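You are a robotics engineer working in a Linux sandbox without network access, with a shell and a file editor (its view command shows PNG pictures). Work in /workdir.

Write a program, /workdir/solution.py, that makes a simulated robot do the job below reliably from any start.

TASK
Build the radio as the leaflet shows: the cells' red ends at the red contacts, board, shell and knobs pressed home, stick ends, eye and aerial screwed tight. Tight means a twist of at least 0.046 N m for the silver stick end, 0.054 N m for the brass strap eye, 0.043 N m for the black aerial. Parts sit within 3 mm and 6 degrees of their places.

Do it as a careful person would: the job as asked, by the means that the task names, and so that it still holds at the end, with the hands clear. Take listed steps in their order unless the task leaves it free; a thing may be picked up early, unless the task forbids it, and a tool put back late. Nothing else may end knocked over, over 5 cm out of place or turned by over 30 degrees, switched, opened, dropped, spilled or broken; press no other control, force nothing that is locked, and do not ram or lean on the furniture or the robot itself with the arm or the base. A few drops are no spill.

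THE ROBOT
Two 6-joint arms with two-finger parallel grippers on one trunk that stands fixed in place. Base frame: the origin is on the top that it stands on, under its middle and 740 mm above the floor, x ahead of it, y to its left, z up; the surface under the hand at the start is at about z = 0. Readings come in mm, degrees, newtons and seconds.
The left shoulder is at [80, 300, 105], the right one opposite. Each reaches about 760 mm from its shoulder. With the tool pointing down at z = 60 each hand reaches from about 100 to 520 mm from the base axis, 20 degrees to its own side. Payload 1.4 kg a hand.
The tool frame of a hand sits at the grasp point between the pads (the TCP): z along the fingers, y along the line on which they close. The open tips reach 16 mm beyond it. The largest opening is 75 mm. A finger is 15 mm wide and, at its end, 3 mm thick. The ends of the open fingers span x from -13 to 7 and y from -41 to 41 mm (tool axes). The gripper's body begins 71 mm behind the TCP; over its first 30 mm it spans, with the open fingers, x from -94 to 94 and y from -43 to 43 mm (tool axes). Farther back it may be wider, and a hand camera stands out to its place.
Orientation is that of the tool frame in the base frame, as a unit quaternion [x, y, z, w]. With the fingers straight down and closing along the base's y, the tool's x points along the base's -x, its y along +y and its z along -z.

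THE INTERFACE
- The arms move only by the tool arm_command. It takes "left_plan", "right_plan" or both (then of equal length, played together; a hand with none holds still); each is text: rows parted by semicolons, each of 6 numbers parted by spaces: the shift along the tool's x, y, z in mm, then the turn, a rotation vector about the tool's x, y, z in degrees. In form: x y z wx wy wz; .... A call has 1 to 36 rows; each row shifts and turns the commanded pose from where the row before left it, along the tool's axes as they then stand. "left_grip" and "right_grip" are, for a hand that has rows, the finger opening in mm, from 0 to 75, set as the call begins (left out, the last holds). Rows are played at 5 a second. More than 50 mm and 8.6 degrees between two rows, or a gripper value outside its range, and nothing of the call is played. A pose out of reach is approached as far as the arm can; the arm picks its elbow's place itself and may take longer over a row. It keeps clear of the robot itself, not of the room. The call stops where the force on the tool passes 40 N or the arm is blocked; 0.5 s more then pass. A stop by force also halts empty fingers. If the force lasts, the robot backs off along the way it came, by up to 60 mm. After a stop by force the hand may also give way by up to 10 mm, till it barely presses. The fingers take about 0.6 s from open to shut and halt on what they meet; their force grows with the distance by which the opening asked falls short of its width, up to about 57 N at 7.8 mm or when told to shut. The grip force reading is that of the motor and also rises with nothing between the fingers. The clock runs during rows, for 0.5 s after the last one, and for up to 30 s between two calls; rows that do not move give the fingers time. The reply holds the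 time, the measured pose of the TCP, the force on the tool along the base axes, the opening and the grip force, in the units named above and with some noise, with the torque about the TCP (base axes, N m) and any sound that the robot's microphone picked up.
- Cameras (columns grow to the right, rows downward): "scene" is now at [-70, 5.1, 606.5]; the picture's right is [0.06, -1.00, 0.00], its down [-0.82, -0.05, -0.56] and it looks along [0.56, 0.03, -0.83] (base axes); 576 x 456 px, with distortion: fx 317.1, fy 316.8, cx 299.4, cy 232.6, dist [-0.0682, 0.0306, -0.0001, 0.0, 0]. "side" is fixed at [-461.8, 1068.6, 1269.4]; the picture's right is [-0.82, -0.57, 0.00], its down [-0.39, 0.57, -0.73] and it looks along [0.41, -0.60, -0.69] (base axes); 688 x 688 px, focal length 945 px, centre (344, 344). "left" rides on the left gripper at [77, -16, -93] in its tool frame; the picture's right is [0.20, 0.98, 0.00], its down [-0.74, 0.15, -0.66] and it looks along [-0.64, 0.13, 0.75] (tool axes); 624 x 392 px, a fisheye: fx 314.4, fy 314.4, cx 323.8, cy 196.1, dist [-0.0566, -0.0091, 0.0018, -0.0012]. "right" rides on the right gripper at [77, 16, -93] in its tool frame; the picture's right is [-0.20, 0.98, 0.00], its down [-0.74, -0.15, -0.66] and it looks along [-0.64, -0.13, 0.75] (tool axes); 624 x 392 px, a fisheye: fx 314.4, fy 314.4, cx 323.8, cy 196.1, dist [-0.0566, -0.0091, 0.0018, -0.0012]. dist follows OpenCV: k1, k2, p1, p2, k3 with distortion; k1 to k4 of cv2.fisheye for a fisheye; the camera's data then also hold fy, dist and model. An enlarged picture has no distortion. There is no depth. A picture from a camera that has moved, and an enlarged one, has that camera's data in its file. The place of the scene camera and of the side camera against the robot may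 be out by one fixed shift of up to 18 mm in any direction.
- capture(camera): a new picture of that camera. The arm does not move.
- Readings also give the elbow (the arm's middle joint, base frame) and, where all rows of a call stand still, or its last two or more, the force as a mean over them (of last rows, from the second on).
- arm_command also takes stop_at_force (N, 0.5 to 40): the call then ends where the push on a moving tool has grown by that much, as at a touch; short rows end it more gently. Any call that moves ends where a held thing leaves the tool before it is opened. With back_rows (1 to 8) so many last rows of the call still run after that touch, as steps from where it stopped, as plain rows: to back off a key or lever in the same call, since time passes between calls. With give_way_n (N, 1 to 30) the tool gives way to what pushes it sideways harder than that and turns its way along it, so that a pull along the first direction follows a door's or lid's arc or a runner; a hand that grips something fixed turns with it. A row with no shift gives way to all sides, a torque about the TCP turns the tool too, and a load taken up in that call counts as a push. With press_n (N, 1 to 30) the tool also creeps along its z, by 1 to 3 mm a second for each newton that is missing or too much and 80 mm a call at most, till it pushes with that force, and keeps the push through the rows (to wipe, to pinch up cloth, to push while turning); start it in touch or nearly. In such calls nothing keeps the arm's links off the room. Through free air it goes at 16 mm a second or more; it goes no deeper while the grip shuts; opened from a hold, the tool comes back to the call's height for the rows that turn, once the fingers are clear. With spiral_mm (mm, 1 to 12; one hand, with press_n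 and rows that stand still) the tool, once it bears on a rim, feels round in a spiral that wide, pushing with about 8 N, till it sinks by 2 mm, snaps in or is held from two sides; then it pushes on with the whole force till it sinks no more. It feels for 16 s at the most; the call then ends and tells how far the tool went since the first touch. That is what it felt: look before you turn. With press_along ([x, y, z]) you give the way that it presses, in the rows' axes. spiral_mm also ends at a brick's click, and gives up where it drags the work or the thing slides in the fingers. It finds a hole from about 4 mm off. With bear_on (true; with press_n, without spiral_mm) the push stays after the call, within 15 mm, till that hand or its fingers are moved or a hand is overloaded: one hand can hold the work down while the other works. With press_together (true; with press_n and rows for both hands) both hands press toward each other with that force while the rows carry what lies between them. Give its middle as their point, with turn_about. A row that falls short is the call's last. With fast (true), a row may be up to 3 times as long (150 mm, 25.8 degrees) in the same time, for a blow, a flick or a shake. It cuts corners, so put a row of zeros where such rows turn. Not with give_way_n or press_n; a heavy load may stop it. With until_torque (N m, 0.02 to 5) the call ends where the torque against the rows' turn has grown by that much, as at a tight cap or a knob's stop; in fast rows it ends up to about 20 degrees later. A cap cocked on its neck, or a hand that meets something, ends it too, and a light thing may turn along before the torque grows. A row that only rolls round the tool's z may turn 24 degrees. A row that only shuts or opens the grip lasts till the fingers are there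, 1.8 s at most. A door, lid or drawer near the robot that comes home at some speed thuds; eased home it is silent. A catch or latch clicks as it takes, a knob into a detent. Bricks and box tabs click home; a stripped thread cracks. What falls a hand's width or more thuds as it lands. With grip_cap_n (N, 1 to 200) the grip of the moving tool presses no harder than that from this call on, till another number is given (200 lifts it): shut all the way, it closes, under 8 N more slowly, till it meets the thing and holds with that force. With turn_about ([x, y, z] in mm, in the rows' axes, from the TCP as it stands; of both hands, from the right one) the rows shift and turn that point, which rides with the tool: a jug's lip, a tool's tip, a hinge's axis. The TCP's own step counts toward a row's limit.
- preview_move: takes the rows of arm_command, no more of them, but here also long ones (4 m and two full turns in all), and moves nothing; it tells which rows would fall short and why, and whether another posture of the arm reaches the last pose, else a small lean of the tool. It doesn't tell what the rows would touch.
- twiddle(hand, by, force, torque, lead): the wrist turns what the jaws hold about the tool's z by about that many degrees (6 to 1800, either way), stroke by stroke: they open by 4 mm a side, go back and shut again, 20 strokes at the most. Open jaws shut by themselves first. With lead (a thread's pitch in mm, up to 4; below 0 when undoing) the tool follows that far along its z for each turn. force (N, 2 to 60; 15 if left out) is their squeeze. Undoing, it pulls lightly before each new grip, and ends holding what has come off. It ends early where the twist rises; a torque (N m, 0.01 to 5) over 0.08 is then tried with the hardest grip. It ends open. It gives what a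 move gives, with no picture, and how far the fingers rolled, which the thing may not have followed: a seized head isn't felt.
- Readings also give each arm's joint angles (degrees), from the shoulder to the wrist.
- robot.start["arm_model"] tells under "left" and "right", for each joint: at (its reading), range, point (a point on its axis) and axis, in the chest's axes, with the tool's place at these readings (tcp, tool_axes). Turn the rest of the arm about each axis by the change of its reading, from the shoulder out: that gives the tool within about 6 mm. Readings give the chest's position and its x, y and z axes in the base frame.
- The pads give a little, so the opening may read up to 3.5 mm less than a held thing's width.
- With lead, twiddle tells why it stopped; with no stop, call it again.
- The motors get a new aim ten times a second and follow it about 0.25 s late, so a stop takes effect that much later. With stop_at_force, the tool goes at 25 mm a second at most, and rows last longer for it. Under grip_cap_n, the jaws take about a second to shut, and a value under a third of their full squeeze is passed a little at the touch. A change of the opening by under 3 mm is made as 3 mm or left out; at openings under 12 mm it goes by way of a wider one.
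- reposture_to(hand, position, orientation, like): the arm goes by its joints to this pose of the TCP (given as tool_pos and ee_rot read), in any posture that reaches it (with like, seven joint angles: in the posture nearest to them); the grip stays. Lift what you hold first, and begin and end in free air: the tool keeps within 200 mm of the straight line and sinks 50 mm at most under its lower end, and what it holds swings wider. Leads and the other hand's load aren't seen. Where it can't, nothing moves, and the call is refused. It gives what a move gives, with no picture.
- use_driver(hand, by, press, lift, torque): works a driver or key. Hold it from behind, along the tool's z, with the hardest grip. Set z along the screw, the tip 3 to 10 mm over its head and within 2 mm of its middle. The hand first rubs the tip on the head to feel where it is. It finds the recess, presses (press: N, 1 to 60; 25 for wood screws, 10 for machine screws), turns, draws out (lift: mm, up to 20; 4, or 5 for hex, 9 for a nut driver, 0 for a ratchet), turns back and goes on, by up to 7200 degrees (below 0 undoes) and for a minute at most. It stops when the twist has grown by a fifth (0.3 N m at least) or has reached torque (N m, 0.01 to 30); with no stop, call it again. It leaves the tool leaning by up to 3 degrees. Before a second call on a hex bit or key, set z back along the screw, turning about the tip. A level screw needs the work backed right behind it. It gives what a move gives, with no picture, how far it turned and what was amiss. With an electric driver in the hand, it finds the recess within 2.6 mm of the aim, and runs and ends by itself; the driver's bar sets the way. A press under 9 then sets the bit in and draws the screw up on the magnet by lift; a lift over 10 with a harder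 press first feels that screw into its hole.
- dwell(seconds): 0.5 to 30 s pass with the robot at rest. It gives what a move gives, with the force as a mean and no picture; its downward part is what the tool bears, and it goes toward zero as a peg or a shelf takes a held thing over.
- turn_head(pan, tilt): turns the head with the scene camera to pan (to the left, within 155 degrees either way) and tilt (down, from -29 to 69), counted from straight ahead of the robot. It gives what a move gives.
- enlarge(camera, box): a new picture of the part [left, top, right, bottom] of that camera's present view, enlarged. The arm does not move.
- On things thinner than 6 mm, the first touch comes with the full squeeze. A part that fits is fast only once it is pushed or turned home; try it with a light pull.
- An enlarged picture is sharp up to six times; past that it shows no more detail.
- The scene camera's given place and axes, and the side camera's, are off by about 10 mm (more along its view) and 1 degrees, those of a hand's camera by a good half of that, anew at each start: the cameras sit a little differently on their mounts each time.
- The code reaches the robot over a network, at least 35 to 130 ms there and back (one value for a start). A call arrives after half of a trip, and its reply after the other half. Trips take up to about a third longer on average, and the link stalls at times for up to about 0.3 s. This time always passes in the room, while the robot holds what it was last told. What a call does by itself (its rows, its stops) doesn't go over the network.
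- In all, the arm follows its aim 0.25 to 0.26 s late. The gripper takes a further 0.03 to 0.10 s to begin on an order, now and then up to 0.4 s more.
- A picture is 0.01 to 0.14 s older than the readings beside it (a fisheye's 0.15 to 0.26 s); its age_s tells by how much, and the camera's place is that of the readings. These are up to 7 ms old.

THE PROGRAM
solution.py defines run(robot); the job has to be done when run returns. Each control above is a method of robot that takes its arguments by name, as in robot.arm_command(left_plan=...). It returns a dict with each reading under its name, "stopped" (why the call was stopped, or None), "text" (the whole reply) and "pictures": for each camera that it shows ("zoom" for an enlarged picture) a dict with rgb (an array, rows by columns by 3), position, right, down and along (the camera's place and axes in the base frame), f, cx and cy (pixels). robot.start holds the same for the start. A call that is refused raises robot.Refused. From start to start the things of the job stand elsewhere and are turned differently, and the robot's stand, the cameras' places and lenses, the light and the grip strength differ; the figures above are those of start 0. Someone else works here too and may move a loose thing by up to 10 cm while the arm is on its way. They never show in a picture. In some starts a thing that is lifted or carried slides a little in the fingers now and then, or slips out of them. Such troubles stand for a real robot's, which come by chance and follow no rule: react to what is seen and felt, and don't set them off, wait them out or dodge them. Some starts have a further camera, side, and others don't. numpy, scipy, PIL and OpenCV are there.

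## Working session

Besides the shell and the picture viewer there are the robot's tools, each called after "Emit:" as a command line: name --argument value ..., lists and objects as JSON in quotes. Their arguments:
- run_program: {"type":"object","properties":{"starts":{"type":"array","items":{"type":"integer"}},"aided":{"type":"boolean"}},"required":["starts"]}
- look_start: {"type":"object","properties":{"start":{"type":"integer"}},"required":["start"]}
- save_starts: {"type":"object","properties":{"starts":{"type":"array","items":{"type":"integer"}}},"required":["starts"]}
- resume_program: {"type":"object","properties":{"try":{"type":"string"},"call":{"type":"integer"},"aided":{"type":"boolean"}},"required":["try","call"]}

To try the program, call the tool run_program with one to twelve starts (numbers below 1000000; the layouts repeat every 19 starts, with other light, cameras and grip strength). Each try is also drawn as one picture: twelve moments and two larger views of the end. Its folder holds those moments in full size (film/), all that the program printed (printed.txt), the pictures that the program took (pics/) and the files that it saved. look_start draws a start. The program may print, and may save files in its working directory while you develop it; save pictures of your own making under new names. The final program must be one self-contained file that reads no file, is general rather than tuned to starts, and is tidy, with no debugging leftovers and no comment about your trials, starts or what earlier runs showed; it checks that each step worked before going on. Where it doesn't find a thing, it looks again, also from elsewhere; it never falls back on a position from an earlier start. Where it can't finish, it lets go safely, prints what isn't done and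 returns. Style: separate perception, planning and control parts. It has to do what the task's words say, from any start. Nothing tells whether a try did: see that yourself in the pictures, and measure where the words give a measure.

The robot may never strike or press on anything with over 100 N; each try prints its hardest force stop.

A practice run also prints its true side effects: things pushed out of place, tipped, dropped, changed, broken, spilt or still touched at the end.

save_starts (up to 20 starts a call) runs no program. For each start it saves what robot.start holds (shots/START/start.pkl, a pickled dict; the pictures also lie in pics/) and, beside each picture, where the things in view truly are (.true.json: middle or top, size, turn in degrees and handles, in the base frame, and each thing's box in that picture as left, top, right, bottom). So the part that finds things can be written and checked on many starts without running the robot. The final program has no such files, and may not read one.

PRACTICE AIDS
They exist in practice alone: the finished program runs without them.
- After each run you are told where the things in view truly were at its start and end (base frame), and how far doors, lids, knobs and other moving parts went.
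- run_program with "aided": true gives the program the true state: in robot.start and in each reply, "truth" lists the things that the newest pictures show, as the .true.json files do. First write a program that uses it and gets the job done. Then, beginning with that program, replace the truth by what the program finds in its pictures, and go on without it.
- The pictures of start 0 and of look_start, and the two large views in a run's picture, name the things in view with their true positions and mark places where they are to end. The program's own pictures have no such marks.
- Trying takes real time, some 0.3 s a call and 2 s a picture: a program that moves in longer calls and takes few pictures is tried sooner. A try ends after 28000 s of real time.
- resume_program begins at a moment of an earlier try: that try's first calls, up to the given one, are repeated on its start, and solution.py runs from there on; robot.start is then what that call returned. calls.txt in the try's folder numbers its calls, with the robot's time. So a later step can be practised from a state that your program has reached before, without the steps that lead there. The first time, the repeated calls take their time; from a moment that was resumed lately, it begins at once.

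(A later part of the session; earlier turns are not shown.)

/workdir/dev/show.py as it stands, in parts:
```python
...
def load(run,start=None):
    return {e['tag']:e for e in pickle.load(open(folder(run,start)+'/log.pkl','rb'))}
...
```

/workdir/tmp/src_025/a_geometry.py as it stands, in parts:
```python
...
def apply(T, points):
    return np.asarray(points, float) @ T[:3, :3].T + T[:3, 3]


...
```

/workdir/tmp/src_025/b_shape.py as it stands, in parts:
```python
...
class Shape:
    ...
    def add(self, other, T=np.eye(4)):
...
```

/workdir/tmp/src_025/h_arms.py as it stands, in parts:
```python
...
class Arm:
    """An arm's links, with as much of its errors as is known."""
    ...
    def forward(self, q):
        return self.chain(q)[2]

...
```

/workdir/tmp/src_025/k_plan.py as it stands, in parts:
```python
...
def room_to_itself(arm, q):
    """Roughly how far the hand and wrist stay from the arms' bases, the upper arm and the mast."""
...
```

```bash
cd /workdir; export PYTHONPATH=$PYTHONPATH:/workdir/dev OMP_NUM_THREADS=1 OPENBLAS_NUM_THREADS=1
cat >> tmp/y2.py <<'E'
print('====')
out=set()
for s,q,bad,w,t in R:
    arm=Arm(s); cam=apply(arm.forward(q),(77,16*arm.sign,-93))
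    if cam[2]<85 and cam[0]<150: out.add((bool(bad),*(np.round(cam*(1,-arm.sign,1)/5)*5).astype(int).tolist(),round(float(room_to_itself(arm,q))/10)*10))
print([o[1:] for o in sorted(out) if not o[0]][:40]); print([o[1:] for o in sorted(out) if o[0]][:40])
import glob
Q=[]
for f in glob.glob('runs/02[35]_start*/keep/*_[hl]*.pkl'):
    d=pickle.load(open(f,'rb'))
    if d['read'] is not None and d['read'][2]>143: Q.append(d['read'].round())
print(len(Q)); print(np.unique(np.round(np.array(Q)/4)*4,axis=0)[-24:].astype(int).tolist())
E
python tmp/y2.py | sed -n '/====/,$p' | cut -c1-900
```

```text
====
[(-20, 140, 75, 30), (5, 145, 80, 60), (80, 165, 55, -10), (115, 195, 45, 30), (120, -115, 45, -10), (130, 170, 45, 30)]
[(-75, 100, 50, 0), (-50, 105, 65, 0), (-40, 90, 45, -20), (-10, 65, 75, -20), (5, 205, 70, -10), (10, 230, 80, -30), (30, -40, 85, 0), (30, 190, 45, -10), (35, 170, 70, 0), (40, 260, 75, -50), (45, 220, 45, -10), (50, 290, 50, -70), (55, 150, 50, 0), (55, 200, 55, -30), (55, 300, 75, -80), (60, 335, 75, -50), (70, 175, 55, -10), (75, 165, 40, 0), (75, 330, 50, -60), (80, -175, 60, -50), (80, -165, 45, -50), (80, -160, 65, -40), (80, -155, 45, -40), (80, -150, 45, -40), (80, 165, 55, -10), (80, 175, 40, 0), (85, -170, 45, -40), (85, -170, 60, -40), (85, -170, 65, -40), (85, -165, 45, -40), (85, -165, 60, -40), (85, -165, 65, -40), (85, -160, 45, -40), (85, -160, 60, -40), (85, -155, 45, -40), (90, -180, 60, -40), (90, -175, 65, -40), (90, -170, 45, -40), (90, -170, 60, -40), (90, -170, 65, -40)]
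28
[[-20, -16, 144, 8, 92, 0], [-20, 0, 148, 24, 52, 104], [-12, -20, 144, 24, 60, -36], [-8, -12, 144, 8, 64, -32], [-4, -20, 144, 60, 92, 44], [0, -28, 148, 16, 88, 0], [0, -20, 144, 64, 88, 104], [0, -16, 152, 0, 88, 0], [0, -12, 144, 60, 96, -40], [16, -20, 144, 56, 92, -52], [24, -28, 148, 52, 96, 56], [24, -12, 144, 16, 104, 16], [32, -32, 144, 56, 104, 56], [36, -16, 144, 60, 92, -48], [40, -16, 144, 56, 88, 44], [60, -32, 152, 20, 64, -28], [64, -24, 148, 16, 96, 0], [68, -24, 144, 60, 92, -108], [68, -20, 152, 4, 68, -24], [68, -16, 144, 12, 84, -4], [72, -16, 144, 12, 76, -12], [88, -20, 152, 44, 128, -96], [92, -12, 148, 44, 132, -88], [92, -12, 148, 48, 128, -88]]
```

```bash
cd /workdir; wc -l src/*.py; ls runs | tail -5; ls runs/025_start101 runs/025_start101/state | head -40
```

```text
   120 src/a_geometry.py
   166 src/b_shape.py
   255 src/c_parts.py
    77 src/d_camera.py
   119 src/e_fit.py
   339 src/f_find.py
   183 src/g_map.py
   111 src/h_arms.py
    86 src/i_calibration.py
   504 src/k_plan.py
   231 src/m_rig.py
   591 src/n_skills.py
    76 src/o_job.py
  2858 total
025_start109
025_start112
025_start113
025_start95
025_start98
runs/025_start101:
cal.pkl
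calls.txt
film
film.png
keep
look
pics
printed.txt
solution.py
start.pkl
state
trace.txt

runs/025_start101/state:
0123.pkl
0147.pkl
0168.pkl
0186.pkl
0203.pkl
0220.pkl
0237.pkl
0254.pkl
0271.pkl
0288.pkl
0305.pkl
0322.pkl
0339.pkl
```

```bash
cd /workdir; cat src/h_arms.py
```

```text
# ======================================================================
# Arms: kinematics
#
# Joint angles q are turn, shoulder, elbow, wrist pitch, wrist yaw and
# roll. All functions here take whole arrays of postures or poses.
# ======================================================================

JOINT_RANGE = np.array([[-148, -88, 2, -88, 2, -118], [173, 118, 175, 88, 178, 118]], float)


def turns_about(axis, angles):
    """Rotation matrices about axis 0, 1 or 2."""
    a, b = (axis + 1) % 3, (axis + 2) % 3
    R = np.zeros(np.shape(angles) + (3, 3))
    R[..., axis, axis] = 1
    R[..., a, a] = R[..., b, b] = np.cos(np.radians(angles))
    R[..., b, a] = np.sin(np.radians(angles))
    R[..., a, b] = -R[..., b, a]
    return R


def poses(positions, R):
    T = np.zeros(positions.shape[:-1] + (4, 4))
    T[..., :3, :3], T[..., :3, 3], T[..., 3, 3] = R, positions, 1
    return T


def joint_margin(q):
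    """Degrees left to the nearest end of a joint's range; far below zero if out of reach."""
    return np.nan_to_num(np.minimum(q - JOINT_RANGE[0], JOINT_RANGE[1] - q).min(axis=-1), nan=-99)


class Arm:
    """An arm's links, with as much of its errors as is known."""

    SHOULDER, TCP = np.array([20.0, 0, 105]), np.array([-44.0, 0, -166.3])
    UPPER, FOREARM, BEND, WRIST = 264.0, 252.24, 13.76, 74.0
    MASSES = (1.3, 1.0, 0.5, 0.4, 0.7)  # kg, of the links after the shoulder

    def __init__(self, side, errors=np.zeros((4, 6))):
        self.side = side
        self.sign = 1 if side == 'right' else -1
        self.set_errors(errors)

    def set_errors(self, errors):
        """Rows: the joints' offsets, their sag per N m, the step of the camera's mount and that of the base."""
        self.offsets, self.softness, self.mount_step, base_step = errors
        self.base, self.base_axes = np.array([60, -300 * self.sign, 0]) + base_step[:3], turn(base_step[3:])

    def chain(self, q):
        """The places of shoulder, elbow and the two wrist joints, the axes of all joints, and the tool's pose."""
        q = np.moveaxis(q + self.offsets, -1, 0)
        turned = self.base_axes @ turns_about(2, self.sign * q[0])
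        shoulder = self.base + turned @ self.SHOULDER
        elbow = shoulder + self.UPPER * (turned @ turns_about(1, q[1]))[..., 2]
        wrist = elbow + self.FOREARM * (turned @ turns_about(1, q[1] + q[2] - self.BEND))[..., 2]
        pitched = turned @ turns_about(1, q[1] + q[2] + q[3] - 180)
        palm = wrist - self.WRIST * pitched[..., 2]
        yawed = pitched @ turns_about(0, self.sign * (90 - q[4]))
        rolled = yawed @ turns_about(2, -self.sign * q[5])
        axes = [self.sign * turned[..., 2]] + 3 * [turned[..., 1]] + [-self.sign * pitched[..., 0], -self.sign * yawed[..., 2]]
        return [shoulder, elbow, wrist, palm], axes, poses(palm + rolled @ self.TCP, rolled @ DOWN)

    def forward(self, q):
        return self.chain(q)[2]

    def levers(self, q, point):
        """For each joint, the shift of a point of the tool and the tool's turn that a degree of it makes."""
        joints, axes, _ = self.chain(q)
        return np.c_[np.radians(np.cross(axes, point - np.array([self.base, *joints, joints[-1]]))), axes]

    def shape(self, q):
        """A rough hull of the arm in this posture."""
        joints, _, T = self.chain(q)
        ball = np.array(list(itertools.product((-1, 0, 1), repeat=3)), float)
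        ends = [joint + 48 * unit(ball) for joint in joints]
        ends.append(apply(T, ball * (110, 50, 65) + (0, 0, -45)))
        hull = Shape()
        for link in itertools.pairwise(ends):
            hull.solid(np.vstack(link))
        return hull

    def backward(self, T):
        """The joint angles, elbow up, for these poses of the tool; NaN where the arm is too short."""
        R = self.base_axes.T @ T[..., :3, :3] @ DOWN
        palm = (T[..., :3, 3] - self.base) @ self.base_axes - R @ self.TCP
        swing = np.degrees(np.arctan2(palm[..., 1], palm[..., 0]))
        M = turns_about(2, -swing) @ R
        pitch = np.arctan2(M[..., 0, 2], M[..., 2, 2])
        out = np.hypot(palm[..., 0], palm[..., 1]) + self.WRIST * np.sin(pitch) - self.SHOULDER[0]
        up = palm[..., 2] + self.WRIST * np.cos(pitch) - self.SHOULDER[2]
        cosine = (out ** 2 + up ** 2 - self.UPPER ** 2 - self.FOREARM ** 2) / (2 * self.UPPER * self.FOREARM)
        bend = np.arccos(np.where(np.abs(cosine) <= 1, cosine, np.nan))
        lift = np.arctan2(out, up) - np.arctan2(self.FOREARM * np.sin(bend), self.UPPER + self.FOREARM * np.cos(bend))
        lift, bend = np.degrees(lift), np.degrees(bend) + self.BEND
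        yaw = 90 + self.sign * np.degrees(np.arcsin(np.clip(M[..., 1, 2], -1, 1)))
        roll = -self.sign * np.degrees(np.arctan2(M[..., 1, 0], M[..., 1, 1]))
        pitch = np.degrees(pitch) + 180 - lift - bend
        return np.stack([self.sign * swing, lift, bend, pitch, yaw, roll], axis=-1) - self.offsets

    def sag(self, q):
        """How far each joint gives under the arm's own weight."""
        (shoulder, elbow, wrist, palm), axes, T = self.chain(q)
        centres = [(shoulder + elbow) / 2, (elbow + wrist) / 2, wrist, palm, (T @ [-40, 0, -100, 1])[..., :3]]
        torques = [0 * palm[..., 0]]
        for k, joint in enumerate([shoulder, elbow, wrist, palm, palm]):
            lever = sum(mass * (centre - joint) for mass, centre in zip(self.MASSES[k:], centres[k:]))
            torques.append((axes[k + 1] * np.cross(lever, -9.81e-3 * Z)).sum(axis=-1))
        return self.softness * np.stack(torques, axis=-1)
```

```bash
cd /workdir; cat src/k_plan.py
```

```text
# ======================================================================
# Planning: room for the hand
# ======================================================================

TIP = 16.0  # how far the fingertips reach past the TCP
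# The finger, from its tip back: z, x of its slanted edge, thickness, level of the margin that it needs.
FINGER = [(16, -6, 3, 0), (12, -9, 3.7, 0), (7, -13, 4.5, 0), (1, -18, 5.5, 1), (-9, -27, 7.2, 1), (-19, -35, 11, 2),
          (-30, -45, 15, 2), (-41, -61, 19.5, 2), (-52, -78, 25, 2), (-62, -94, 30, 3)]
# For ever wider margins: the room wanted under the fingertips and under the rest, and the cost of lacking it.
CROWDING = [(1.2, 3.0, np.inf), (1.7, 5.0, 4.0), (2.2, 8.0, 2.0), (2.2, 11.0, 0.7)]
LEAST_JOINT_MARGIN = 3.5


@functools.lru_cache(maxsize=256)
def hand_points(arm, narrowest, widest):
    """Points on the hand, in the tool's frame, while it opens from one width to another, and their margin levels."""
    rows = []
    for z, back, thickness, level in FINGER:
        pitch = 4 + 4 * level + 4 * (level > 1)
        outer = widest / 2 + thickness
        for x in np.linspace(back, 7, int(np.ceil((7 - back) / pitch)) + 1):
            for y in np.linspace(narrowest / 2 + 1, outer, int(np.ceil((outer - narrowest / 2 - 1) / pitch)) + 1):
                rows += [(x, y, z, level), (x, -y, z, level)]
    rows += [(x, y, z, 3) for x in np.linspace(-94, 10, 6) for y in (-43, -15, 15, 43) for z in (-71, -105)]
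    rows += [(x, arm.sign * y, z, 3) for x, z in [(35, -100), (62, -90), (78, -80), (94, -95)] for y in (3, 29)]
    rows += [(-44 + x, y, -145, 4) for x, y, _ in 35 * circle(6)]
    rows = np.array(rows)
    return rows[:, :3], rows[:, 3].astype(int)


def crowding(heights, tools, points, levels):
    """For each pose of the tool, a cost for how near its points come to other things; infinite if they touch."""
    world = points @ tools[:, :3, :3].swapaxes(1, 2) + tools[:, None, :3, 3]
    cost = np.zeros(len(tools))
    suspects = np.arange(len(tools))
    for wider, (under_tips, under_rest, price) in reversed(list(enumerate(CROWDING))):
        room = world[suspects, :, 2] - heights.height(world[suspects], levels + wider)
        suspects = suspects[(room < np.where(levels == 0, under_tips, under_rest)).any(axis=1)]
        cost[suspects] += price
    return cost


def distance_to_line(points, a, b):
    along = np.clip(((points - a) * (b - a)).sum(axis=-1) / ((b - a) ** 2).sum(axis=-1), 0, 1)
    return norm(points - a - along[..., None] * (b - a))


def room_to_itself(arm, q):
    """Roughly how far the hand and wrist stay from the arms' bases, the upper arm and the mast."""
    (shoulder, elbow, wrist, palm), _, T = arm.chain(q)
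    balls = [((T @ np.r_[centre, 1])[..., :3], radius) for centre, radius in
             [((0, 0, 0), 12), ((-42, 0, -63), 64), ((80, 18 * arm.sign, -95), 14)]] + [(palm, 40), (wrist, 56)]
    other = arm.base * (1, -1, 1)
    body = [(arm.base, arm.base + 90 * Z, 72), (shoulder, elbow, 40), (other, other + 150 * Z, 53),
            (0 * Z, 28 * Z, 59), (90 * Z, 600 * Z - 80 * X, 22)]
    return np.min([distance_to_line(centre, a, b) - radius - girth for centre, radius in balls for a, b, girth in body], axis=0)


def strain(arm, q):
    """A cost for postures near the ends of the joints' ranges or near the robot itself; infinite if past them."""
    cost = np.full(len(q), np.inf)
    margin = joint_margin(q)
    fine = margin > LEAST_JOINT_MARGIN
    room = room_to_itself(arm, q[fine])
    cost[fine] = ((np.maximum(12 - margin[fine], 0) / 6) ** 2 + (np.maximum(45 - q[fine, 2], 0) / 12) ** 2
                  + np.where(room > 0, (np.maximum(25 - room, 0) / 8) ** 2, np.inf))
    return cost


def links_touch(arm, q, heights, level=4):
    """For each posture: does the elbow, forearm or wrist come too near to anything?"""
    (_, elbow, wrist, palm), _, _ = arm.chain(q)
    centres = np.stack([elbow, (elbow + wrist) / 2, wrist, palm], axis=1)
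    points = centres[:, :, None] + 43 * circle(8) - 35 * Z
    return (points[..., 2] < heights.height(points, level)).any(axis=(1, 2))


# ======================================================================
# Planning: grasps, and the legs by which a part gets to its seat
# ======================================================================

HOVER = 45.0       # the hand looks at a part from so far back
LIFT = 22.0        # a held part is lifted and lowered straight over this height
TAKE_GAP = 5.0     # room between each finger and the part before they close
RELEASE_GAP = 2.5  # the same after they have let go
LEAN = 10.0        # a steeply held part is set down leaning by so much, and settles
LEG_COST = 14.0
LEAST_STROKE = 50  # an arm that can turn a part by less at a time is not given a thread


@dataclass(eq=False)
class Grasp:
    T: np.ndarray  # the tool's pose in the part's frame
    width: float
    cost: float
    gap: float = TAKE_GAP


@dataclass
class Leg:
    """One carry of a part, from where it lies to a place on the table or to its seat."""
    arm: Arm
    grasp: Grasp
    take: np.ndarray  # the tool's poses at both ends
    put: np.ndarray
    last: bool
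    cost: float


def pinching(tips, across, along):
    """The pose of the tool that has its fingertips at this point."""
    return pose(tips - TIP * along, np.c_[np.cross(across, along), across, along])


@functools.lru_cache(maxsize=None)
def grasps_of(kind):
    """The grasps on a part's holds, by the fingers' slant against its own down and their share of the hold's depth."""
    upright = [(0, 1), (0, 0.6), (15, 0.7), (30, 0.4)]
    steep = [(slant, share) for slant in (45, 52, 135, 142) for share in (0, 0.4)]
    lying = [(90, 1), (90, 0.6), (72, 0.6), (108, 0.6)]
    ways = lying + steep + [(58, 0.3), (122, 0.3)] if kind is CELL else upright
    if kind is not CELL and len(kind.rests) > 1:
        ways = ways + steep + lying + [(180, 0.6)]
    grasps = []
    for hold, (slant, share) in itertools.product(kind.holds, ways):
        across = X if hold.closing is None else np.array(hold.closing)
        for side, way in itertools.product((1, -1) if kind.spins == 1 else (1,), (1, -1) if slant % 180 else (1,)):
            along = turn(way * slant * across) @ -Z
            T = pinching(hold.centre + share * hold.depth * along, side * across, along)
            grasps.append(Grasp(T, hold.width, 2.5 * (1 - share) + hold.width / 50))
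    return grasps


def under_pad(points, T):
    """For each point: is it well between the pads of a tool at pose T?"""
    x, _, z = apply(inverse(T), points).T
    return (z < TIP - 1.2) & (x < 6) & (x > 0.8 * (z - TIP) - 5)


@functools.lru_cache(maxsize=None)
def makeshift_grasps(kind, axis, sign):
    """Ways to pinch the body of a part that lies with this axis up or down: shallow, off its middle, or by its ends."""
    length, width, low, high = kind.body
    up, half, centre = sign * np.eye(3)[axis], np.array([length, width, high - low]) / 2, (low + high) / 2 * Z
    neck = norm(kind.corners[kind.corners[:, 2] > high + 1, :2]).max(initial=-np.inf)
    grasps = []
    for across in [way for way in ((X, Y, Z) if kind.spins else (X, Z)) if not way @ up and half @ way < 33]:
        face = np.array(list(itertools.product(*(np.arange(-int(h), h + 0.1) for h in half * (1 - across)))))
        on_a_line = not kind.spins and across is X
        face = face if kind.spins else face[norm(face[:, :2]) <= (0 if on_a_line else half[0] - 1)]
        deepest = max(-4.2, 1.8 - half[axis], neck + 1 if across is Z else -np.inf)
        heights = np.linspace(deepest, max(deepest, half[axis] - 4), 4)
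        for tilt, share, height in itertools.product((0, -12, 12, -24, 24, -35, 35, -43, 43), np.linspace(-0.9, 0.9, 7), heights):
            tips = share * half * np.cross(up, across) + (height + 6.5 * abs(np.sin(np.radians(tilt)))) * up
            for side in (1, -1):
                T = pinching(centre + tips, side * across, turn(tilt * across) @ -up)
                touched = face[under_pad(centre + face, T)]
                overlap = len(touched) if on_a_line else len(touched) ** 0.5
                if overlap > 3.5:
                    cost = 6 + (14 / overlap) ** 2 + (norm(touched.mean(axis=0)) / 10) ** 2
                    grasps += [Grasp(T, 2 * half @ across, cost), Grasp(T, 2 * half @ across, cost + 5, RELEASE_GAP)]
    return grasps


def twins(kind, T):
    """The poses that are the same as T to the fingers."""
    if kind.spins:
        spins = np.arange(0, 360, 360 / kind.spins)
    elif abs(T[2, 2]) > 0.8:
        spins = heading(T[0, :3]) + np.arange(0, 360, 15)
    else:
        spins = heading(T[2, :3]) + np.array([90, 270])
    return [T @ pose(R=rot_z(spin)) for spin in spins]


def leaned(tools, grasps, kind):
    """The tool's poses for setting down, turned toward upright where they are steep."""
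    tools = tools.copy()
    if kind is not AERIAL:
        for k in np.flatnonzero(tools[:, 2, 2] > -np.cos(np.radians(40))):
            tools[k] = tools[k] @ leaning_step(kind, grasps[k], np.sign(tools[k, 2, 0]))
            tools[k, 2, 3] += np.sin(np.radians(LEAN)) * grasps[k].width / 2
    return tools


@functools.lru_cache(maxsize=None)
def leaning_step(kind, grasp, way):
    middle = pose(apply(inverse(grasp.T), kind.middle))
    return middle @ pose(R=rot_y(-way * LEAN)) @ inverse(middle)


class Access:
    """What it costs each arm to take or put a part at each of some places with each grasp.

    prices lists (arm, pose of the tool, extra cost) for poses that are to be shunned or preferred.
    """

    def __init__(self, arms, kind, places, heights, purpose, prices=(), grasps=None):
        grasps = np.array(grasps or grasps_of(kind))
        alike = [(owner, twin) for owner, T in enumerate(places) for twin in twins(kind, T)]
        owners = np.array([owner for owner, _ in alike], int)
        tools = np.reshape([twin for _, twin in alike], (-1, 1, 4, 4)) @ np.array([grasp.T for grasp in grasps])
        steepest = {'take': 50, 'put': 60, 'seat': 21 if kind.fastening == 'set' else 17 if kind is AERIAL else 5}[purpose]
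        twin, grasp = np.nonzero((tools[..., 2, 2] < -np.cos(np.radians(steepest))) & (np.abs(tools[..., 2, 1]) < 0.33))
        tools = leaned(tools[twin, grasp], grasps[grasp], kind) if purpose == 'put' else tools[twin, grasp]
        self.costs = np.full((len(places), len(arms), len(grasps)), np.inf)
        self.tools = np.zeros(self.costs.shape + (4, 4))
        for a, arm in enumerate(arms):
            costs = self._costs(kind, arm, tools, grasps[grasp], heights, purpose, prices)
            if purpose == 'seat' and kind.fastening == 'screw':
                stroke = 2 * len(screwing_stroke(arm, kind, places[0], heights))
                costs += THREAD_TURN / stroke if stroke >= LEAST_STROKE else np.inf
            order = np.argsort(-costs)
            self.costs[owners[twin[order]], a, grasp[order]] = costs[order]
            self.tools[owners[twin[order]], a, grasp[order]] = tools[order]

    @staticmethod
    def _costs(kind, arm, tools, grasps, heights, purpose, prices):
        q = arm.backward(tools)
        tilt = np.degrees(np.arccos(np.clip(-tools[:, 2, 2], -1, 1)))
        costs = strain(arm, q) + (tilt / (6 if purpose == 'seat' else 25)) ** 2 + 8 * np.abs(tools[:, 2, 1])
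        costs += (q[:, 5] / 100) ** 2 * (4 if purpose == 'seat' and kind.fastening == 'screw' else 0.5)
        hovers = poses(tools[:, :3, 3] - HOVER * tools[:, :3, 2], tools[:, :3, :3])
        lifted = poses(tools[:, :3, 3] + (LIFT + (kind.entry + kind.skirt) * (purpose == 'seat')) * Z, tools[:, :3, :3])
        costs += 0.5 * strain(arm, arm.backward(hovers)) + 0.5 * strain(arm, arm.backward(lifted))
        for other, T, price in prices:
            alike = np.einsum('nij,ij->n', tools[:, :3, :3], T[:3, :3]) > 1 + 2 * np.cos(np.radians(10))
            costs += price * (alike & (norm(tools[:, :3, 3] - T[:3, 3]) < 12) & (other is arm))
        costs[np.isnan(costs)] = np.inf
        for ends in (tools, hovers):
            fine = np.flatnonzero(costs < np.inf)
            costs[fine[links_touch(arm, arm.backward(ends[fine]), heights)]] = np.inf
        spans = np.array([(grasp.width, grasp.gap if purpose == 'take' else RELEASE_GAP) for grasp in grasps]).reshape(-1, 2)
        raised = poses(tools[:, :3, 3] + kind.spare * Z * (purpose == 'seat'), tools[:, :3, :3])
        for width, gap in np.unique(spans, axis=0):
            chosen = np.flatnonzero((spans == (width, gap)).all(axis=1) & (costs < np.inf))
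            points = hand_points(arm, width, width + 2 * gap)
            costs[chosen] += crowding(heights, raised[chosen], *points)
            chosen = chosen[costs[chosen] < np.inf]
            costs[chosen] += 0.5 * crowding(heights, hovers[chosen], *points)
        return costs


def free_spots(kind, bench, heights, count=26):
    """Level, empty spots on the mat and the table before it, spread over where the hands work best."""
    spots = np.array([(x, y, 0) for x in range(130, 480, 10) for y in range(-340, 480, 10)], float)
    spots[:, 2] = heights.floor(spots)
    flat = {AERIAL: 12, FRONT: 45}.get(kind, kind.radius + 4)
    around = spots[:, None] + np.vstack([r * circle(int(r / 2) + 6) for r in np.linspace(0, flat, int(flat / 8) + 2)])
    level = (heights.floor(around) > spots[:, 2:] - 0.5).all(axis=1) & (spots[:, 2] < MAT_TOP + 0.5)
    spots = spots[level & (heights.height(around, 3) < spots[:, 2:] + 0.5).all(axis=1)]
    openness = (heights.height(spots[:, None] + np.vstack([r * circle(12) for r in (30, 60, 90)]), 4) < 15).mean(axis=1)
    reach = np.sort([np.abs(norm(spots - arm.base) - 310) for arm in bench.arms], axis=0)
    merit = 3 * openness - reach[0] / 100 - np.minimum(reach[1], 200) / 150 + (spots[:, 2] > 0)
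    for point in bench.reserved:
        merit[norm(spots - point) < 150] = -np.inf
    chosen = []
    while len(chosen) < count and np.isfinite(merit).any():
        chosen.append(spots[merit.argmax()])
        merit[norm(spots - chosen[-1]) < 42] = -np.inf
    return chosen


def resting_places(kind, turns, bench, heights):
    """Poses in which a part, turned in one of these ways, has room on the table."""
    spots, places = free_spots(kind, bench, heights), []
    for R in turns:
        T = standing(kind, R, 0 * Z)
        footprint = apply(T, kind.shape.edges[::3, :3])
        places += [shifted(T, spot) for spot in spots if heights.height(spot + footprint, 2).max() < spot[2] + 0.5]
    return places


def stopovers(kind, T, seating, bench, heights, prices):
    """Places on the table for a part that is now at pose T, and the cost of the way on from each.

    seating holds what it costs to seat the part with each arm and grasp.
    """
    rests = kind.rests[:1] if kind is CELL or T[2, 2] > 0.8 else kind.rests
    turns = [rot_z(yaw) @ turn_onto(up, Z) for up in rests if up[2] > -0.5 and (kind.spins or not up[1])
             for yaw in np.arange(0, 360 if up[2] < 0.5 else 360 / kind.spins if kind.spins else 20, 20)]
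    places = resting_places(kind, turns, bench, heights)
    takes = Access(bench.arms, kind, places, heights, 'take', prices).costs + [grasp.cost for grasp in grasps_of(kind)]
    puts, onward = Access(bench.arms, kind, places, heights, 'put', prices), seating
    for _ in range(3):
        from_place = LEG_COST + (takes + onward).min(axis=(1, 2))
        onward = np.minimum(seating, (puts.costs + from_place[:, None, None]).min(axis=0, initial=np.inf))
    return places, puts, from_place


def makeshift_takes(part, bench, heights, prices):
    """The few best makeshift grasps on a part as it lies, and the Access to it by them."""
    upward = part.T[2, :3]
    axis = np.abs(upward).argmax() if part.kind.spins else 2 if abs(upward[2]) > 0.8 else 1
    grasps = makeshift_grasps(part.kind, axis, np.sign(upward[axis]) if part.kind.spins or axis == 2 else 1)
    grasps = grasps + grasps_of(part.kind)[:1]
    costs = Access(bench.arms, part.kind, [part.T], heights, 'take', prices, grasps).costs[0].min(axis=0)
    grasps = [grasps[k] for k in np.argsort(costs + [grasp.cost for grasp in grasps])[:10]]
    return grasps, Access(bench.arms, part.kind, [part.T], heights, 'take', prices, grasps)


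def plan_leg(part, seat, bench, prices, aside=False):
    """The first leg of the cheapest way to the seat, or None. If aside is true, it has to end on the table."""
    arms, kind, heights = bench.arms, part.kind, bench.heights(part)

    def cheapest(grasps, source, goal, onward, last=False):
        totals = source.costs + [grasp.cost for grasp in grasps] + goal.costs + np.reshape(onward, (-1, 1, 1))
        if not part.sure:
            totals += 6 * (np.abs(source.tools[..., :3, 2] @ part.T[:3, 2]) < 0.5)
        if totals.min(initial=np.inf) == np.inf:
            return []
        place, a, g = np.unravel_index(totals.argmin(), totals.shape)
        return [Leg(arms[a], grasps[g], source.tools[0, a, g], goal.tools[place, a, g], last, totals.min())]

    source, goal = Access(arms, kind, [part.T], heights, 'take', prices), Access(arms, kind, [seat], heights, 'seat', prices)
    legs = [] if aside else cheapest(grasps_of(kind), source, goal, 0, last=True)
    if legs and legs[0].cost < LEG_COST + 3 + source.costs.min() + goal.costs.min():
        return legs[0]
    places, puts, onward = stopovers(kind, part.T, goal.costs[0], bench, heights, prices)
    legs += cheapest(grasps_of(kind), source, puts, onward)
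    if not legs or source.costs.min() > 15:
        grasps, source = makeshift_takes(part, bench, heights, prices)
        legs += cheapest(grasps, source, Access(arms, kind, places, heights, 'put', prices, grasps), onward)
    return min(legs, key=lambda leg: leg.cost, default=None)


def obstacle_to(part, bench, prices):
    """The nearest loose neighbour without which a hand could take hold of the part, or None."""
    distances = {other: norm(other.T[:3, 3] - part.T[:3, 3]) - other.kind.radius
                 for other in bench.placed(part) if other.seat is None}
    neighbours = sorted((other for other in distances if distances[other] < 110), key=distances.get)
    for count, other in enumerate(neighbours, 1):
        heights = bench.heights(part, *neighbours[:count])
        if makeshift_takes(part, bench, heights, prices)[1].costs.min() < np.inf:
            return other


def plan_put(kind, T, arm, grasp, seat, bench, prices):
    """The tool's pose for setting down a part that is held at pose T, where it can best be taken again."""
    heights = bench.heights()
    seating = Access(bench.arms, kind, [seat], heights, 'seat', prices).costs[0]
    places, _, onward = stopovers(kind, T, seating, bench, heights, prices)
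    puts = Access([arm], kind, places, heights, 'put', prices, [grasp])
    totals = puts.costs[:, 0, 0] + np.minimum(onward, 20 * LEG_COST)
    if totals.min(initial=np.inf) == np.inf:
        places = resting_places(kind, [rot_z(yaw) @ T[:3, :3] for yaw in range(0, 360, 30)], bench, heights)
        puts = Access([arm], kind, [shifted(place, 3 * Z) for place in places], heights, 'put', prices, [grasp])
        totals = puts.costs[:, 0, 0]
    if totals.min(initial=np.inf) == np.inf:
        raise Setback(f'the {kind.name} cannot be set down as it is held')
    return puts.tools[totals.argmin(), 0, 0]


def plan_push(postures, point, heights):
    """The arm and the tool's pose for pressing on a point with shut fingertips, given the arms' present postures."""
    tools = np.array([pose(point + TIP * Z, rot_z(yaw) @ DOWN) for yaw in range(0, 360, 15)])
    options = []
    for arm, now in postures.items():
        q = arm.backward(tools)
        costs = strain(arm, q) + strain(arm, arm.backward(tools + LIFT * UPWARD))
        costs += crowding(heights, tools + 3 * UPWARD, *hand_points(arm, 0, 0)) + np.nan_to_num(norm(q - now)) / 40
        options += [(cost, arm, tool) for cost, tool in zip(costs, tools) if cost < np.inf]
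    if not options:
        raise Setback('no hand can press there')
    return min(options, key=lambda option: option[0])[1:]


def next_aim(catches, ray):
    """Where the mouth of a part's guides most likely lies, against where it is seen along this ray.

    For each time that the part was caught, catches holds where it was then seen against the mouth, and a level
    vector toward its higher side, in degrees. A wrong height at the touch tells of an error along the ray.
    """
    if not catches:
        return np.zeros(3)
    places, raised = np.swapaxes(catches, 0, 1)
    level = norm(raised) < 2
    height = np.clip(np.median(places[level, 2]), -2.5, 2.5) if level.any() else 0
    centre = 0.8 * height * ray / ray[2] - 0.7 * unit(raised[~level]).sum(axis=0)
    grid = centre + [(x, y, 0) for x, y in itertools.product(np.arange(-3, 3.1, 0.25), repeat=2)]
    chances = (1 + (norm(grid - centre) / 1.5) ** 2) ** -3
    for place in places:
        chances *= 1 - 0.95 * np.exp(-(norm((grid - place)[:, :2]) / 1.1) ** 4)
    return grid[((norm(grid[:, None] - grid) < 0.9) @ chances).argmax()]


# ======================================================================
# Planning: paths
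# ======================================================================

def between(a, b, pitch=3.0):
    """Postures from a to b, evenly in the joints."""
    return np.linspace(a, b, int(np.abs(b - a).max() / pitch) + 2)


def straight(A, B, pitch=8.0):
    """Poses of the tool on the straight way from A to B."""
    step = step_between(A, B)
    count = int(max(norm(step[:3]) / pitch, norm(step[3:]) / 4)) + 1
    return np.array([stepped(A, step * k / count) for k in range(count + 1)])


def rising(arm, T, height):
    """Postures that take the tool straight up from T, tilting outward only as far as the arm's reach asks."""
    postures, tilts = [arm.backward(T)], np.arange(0, 70, 1.5)
    pitch_axis = rot_z(arm.sign * postures[0][0]) @ Y
    turns = np.array([turn(-tilt * pitch_axis) for tilt in tilts]) @ T[:3, :3]
    least = min(LEAST_JOINT_MARGIN, joint_margin(postures[0]) - 0.5)
    for z in np.arange(T[2, 3] + 10, height + 10, 10):
        q = arm.backward(poses(np.tile([*T[:2, 3], z], (len(turns), 1)), turns))
        fine = np.flatnonzero((joint_margin(q) >= least) & (q[:, 2] > min(30, postures[0][2])))
        if not len(fine):
            break
        postures.append(q[fine[0]])
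        turns = turns[fine[0]:]
    return np.array(postures)


def plan_route(arm, start, goal, heights, opening, load=None):
    """Stretches of postures from one pose of the tool to another, no higher than is needed; None if there is no way.

    load holds points of a held part, in the tool's frame.
    """
    points, levels = hand_points(arm, round(opening), round(opening))
    if load is not None:
        points, levels = np.vstack([points, load]), np.r_[levels, np.ones(len(load), int)]
    ends = np.array([start, goal])
    at_ends = crowding(heights, ends, points, levels).max()
    level = next((k for k in (4, 3, 2, 1) if not links_touch(arm, arm.backward(ends), heights, k).any()), 0)

    def cost_of(up, across, down):
        everything = np.vstack([up, across, down])
        room = room_to_itself(arm, everything)
        if links_touch(arm, everything, heights, level).any() or room.min() < min(5, room[0] - 1, room[-1] - 1):
            return np.inf
        tools = arm.forward(across)
        away = np.minimum(norm(tools[:, :3, 3] - start[:3, 3]), norm(tools[:, :3, 3] - goal[:3, 3]))
        tools[:, 2, 3] -= np.clip(away / 3 - 2, 0, 8)
        far = crowding(heights, tools[away > 30], points, np.maximum(levels, 2)).max(initial=0)
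        near = crowding(heights, tools[(away > 4) & (away <= 30)], points, levels).max(initial=0)
        return max(far, near - min(at_ends, 7))

    def ways():
        for via, height in itertools.product([None, (0, 95, 65, 90), (15, 70, 45, 90)], (0, 70, 90, 110, 130, 155, 185, 220)):
            yield via, height, 0, float(bool(via))
        draws = np.random.default_rng(0)
        for _ in range(80):
            yield tuple(draws.uniform((-25, 50, 10, 70), (30, 120, 80, 110))), draws.uniform(0, 200), draws.normal(0, 30), 8.0

    best = (np.inf, None)
    for via, height, swerve, price in ways():
        if best[0] <= price:
            break
        up, down = rising(arm, start, height), rising(arm, goal, height)[::-1]
        halfway = (up[-1] + down[0]) / 2
        stops = [up[-1], np.r_[halfway[0] + swerve, via, halfway[5]], down[0]] if via else [up[-1], down[0]]
        across = np.vstack([between(a, b, 1.5) for a, b in zip(stops, stops[1:])])
        cost = cost_of(up, across, down) + price
        if cost < best[0]:
            best = (cost, [stretch for stretch in (up, across, down) if len(stretch) > 1])
    return best[1]


def circling(arm, T, axis, heights, opening):
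    """The postures, two degrees apart, through which the tool can turn clockwise about an upright axis.

    Returns them with the index of the one at pose T.
    """
    spins = np.arange(-240, 241, 2)
    tools = pose(axis) @ poses(np.zeros((len(spins), 3)), turns_about(2, -spins)) @ pose(-axis) @ T
    q, here = arm.backward(tools), len(spins) // 2
    fine = strain(arm, q) < np.inf
    fine[fine] = ~links_touch(arm, q[fine], heights)
    fine[fine] = crowding(heights, tools[fine] + 1.5 * UPWARD, *hand_points(arm, opening, opening)) < np.inf
    fine[here] = True
    blocked = np.r_[-1, np.flatnonzero(~fine), len(spins)]
    first, end = blocked[blocked < here].max() + 1, blocked[blocked > here].min()
    return q[first:end], here - first


def screwing_stroke(arm, kind, T, heights):
    """The postures of the longest clockwise turn that the upright tool can give a part at pose T."""
    hold = kind.holds[0]
    point = T[:3, 3] + (hold.centre[2] - hold.depth / 2 + TIP) * Z
    tools = np.array([pose(point, rot_z(yaw) @ DOWN) for yaw in range(0, 360, 60)])
    tools = tools[strain(arm, arm.backward(tools)) < np.inf]
    strokes = [circling(arm, tool, point, heights, hold.width + 2 * TAKE_GAP)[0] for tool in tools]
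    return max(strokes, key=len, default=np.zeros((0, 6)))


def viewing_postures(arm, mount, point, distances, heights, count=300):
    """Clear postures of many kinds from which the hand's camera sees a point, from within these distances."""
    draws = np.random.default_rng(0).uniform([-40, -40, 45, 0, 45, -112], [120, 50, 140, 82, 135, 112], (60000, 6))
    tools = arm.forward(draws)
    sight = np.linalg.solve(tools, np.r_[point, 1][:, None])[:, :3, 0] - mount[:3, 3]
    seen = ((unit(sight) @ unit([-0.3, -0.1 * arm.sign, 1]) > np.cos(np.radians(14))) & (norm(sight) > distances[0])
            & ((tools[:, :3, :3] @ unit(sight)[..., None])[:, 2, 0] < -0.5) & (norm(sight) < distances[1])
            & (tools[:, 2, 3] > 135))
    q = draws[seen]
    q = q[(strain(arm, q) < 2) & ~links_touch(arm, q, heights)]
    points, levels = hand_points(arm, 75, 75)
    return q[crowding(heights, arm.forward(q) - 105 * UPWARD, points, levels + 3) < np.inf][:count]
```

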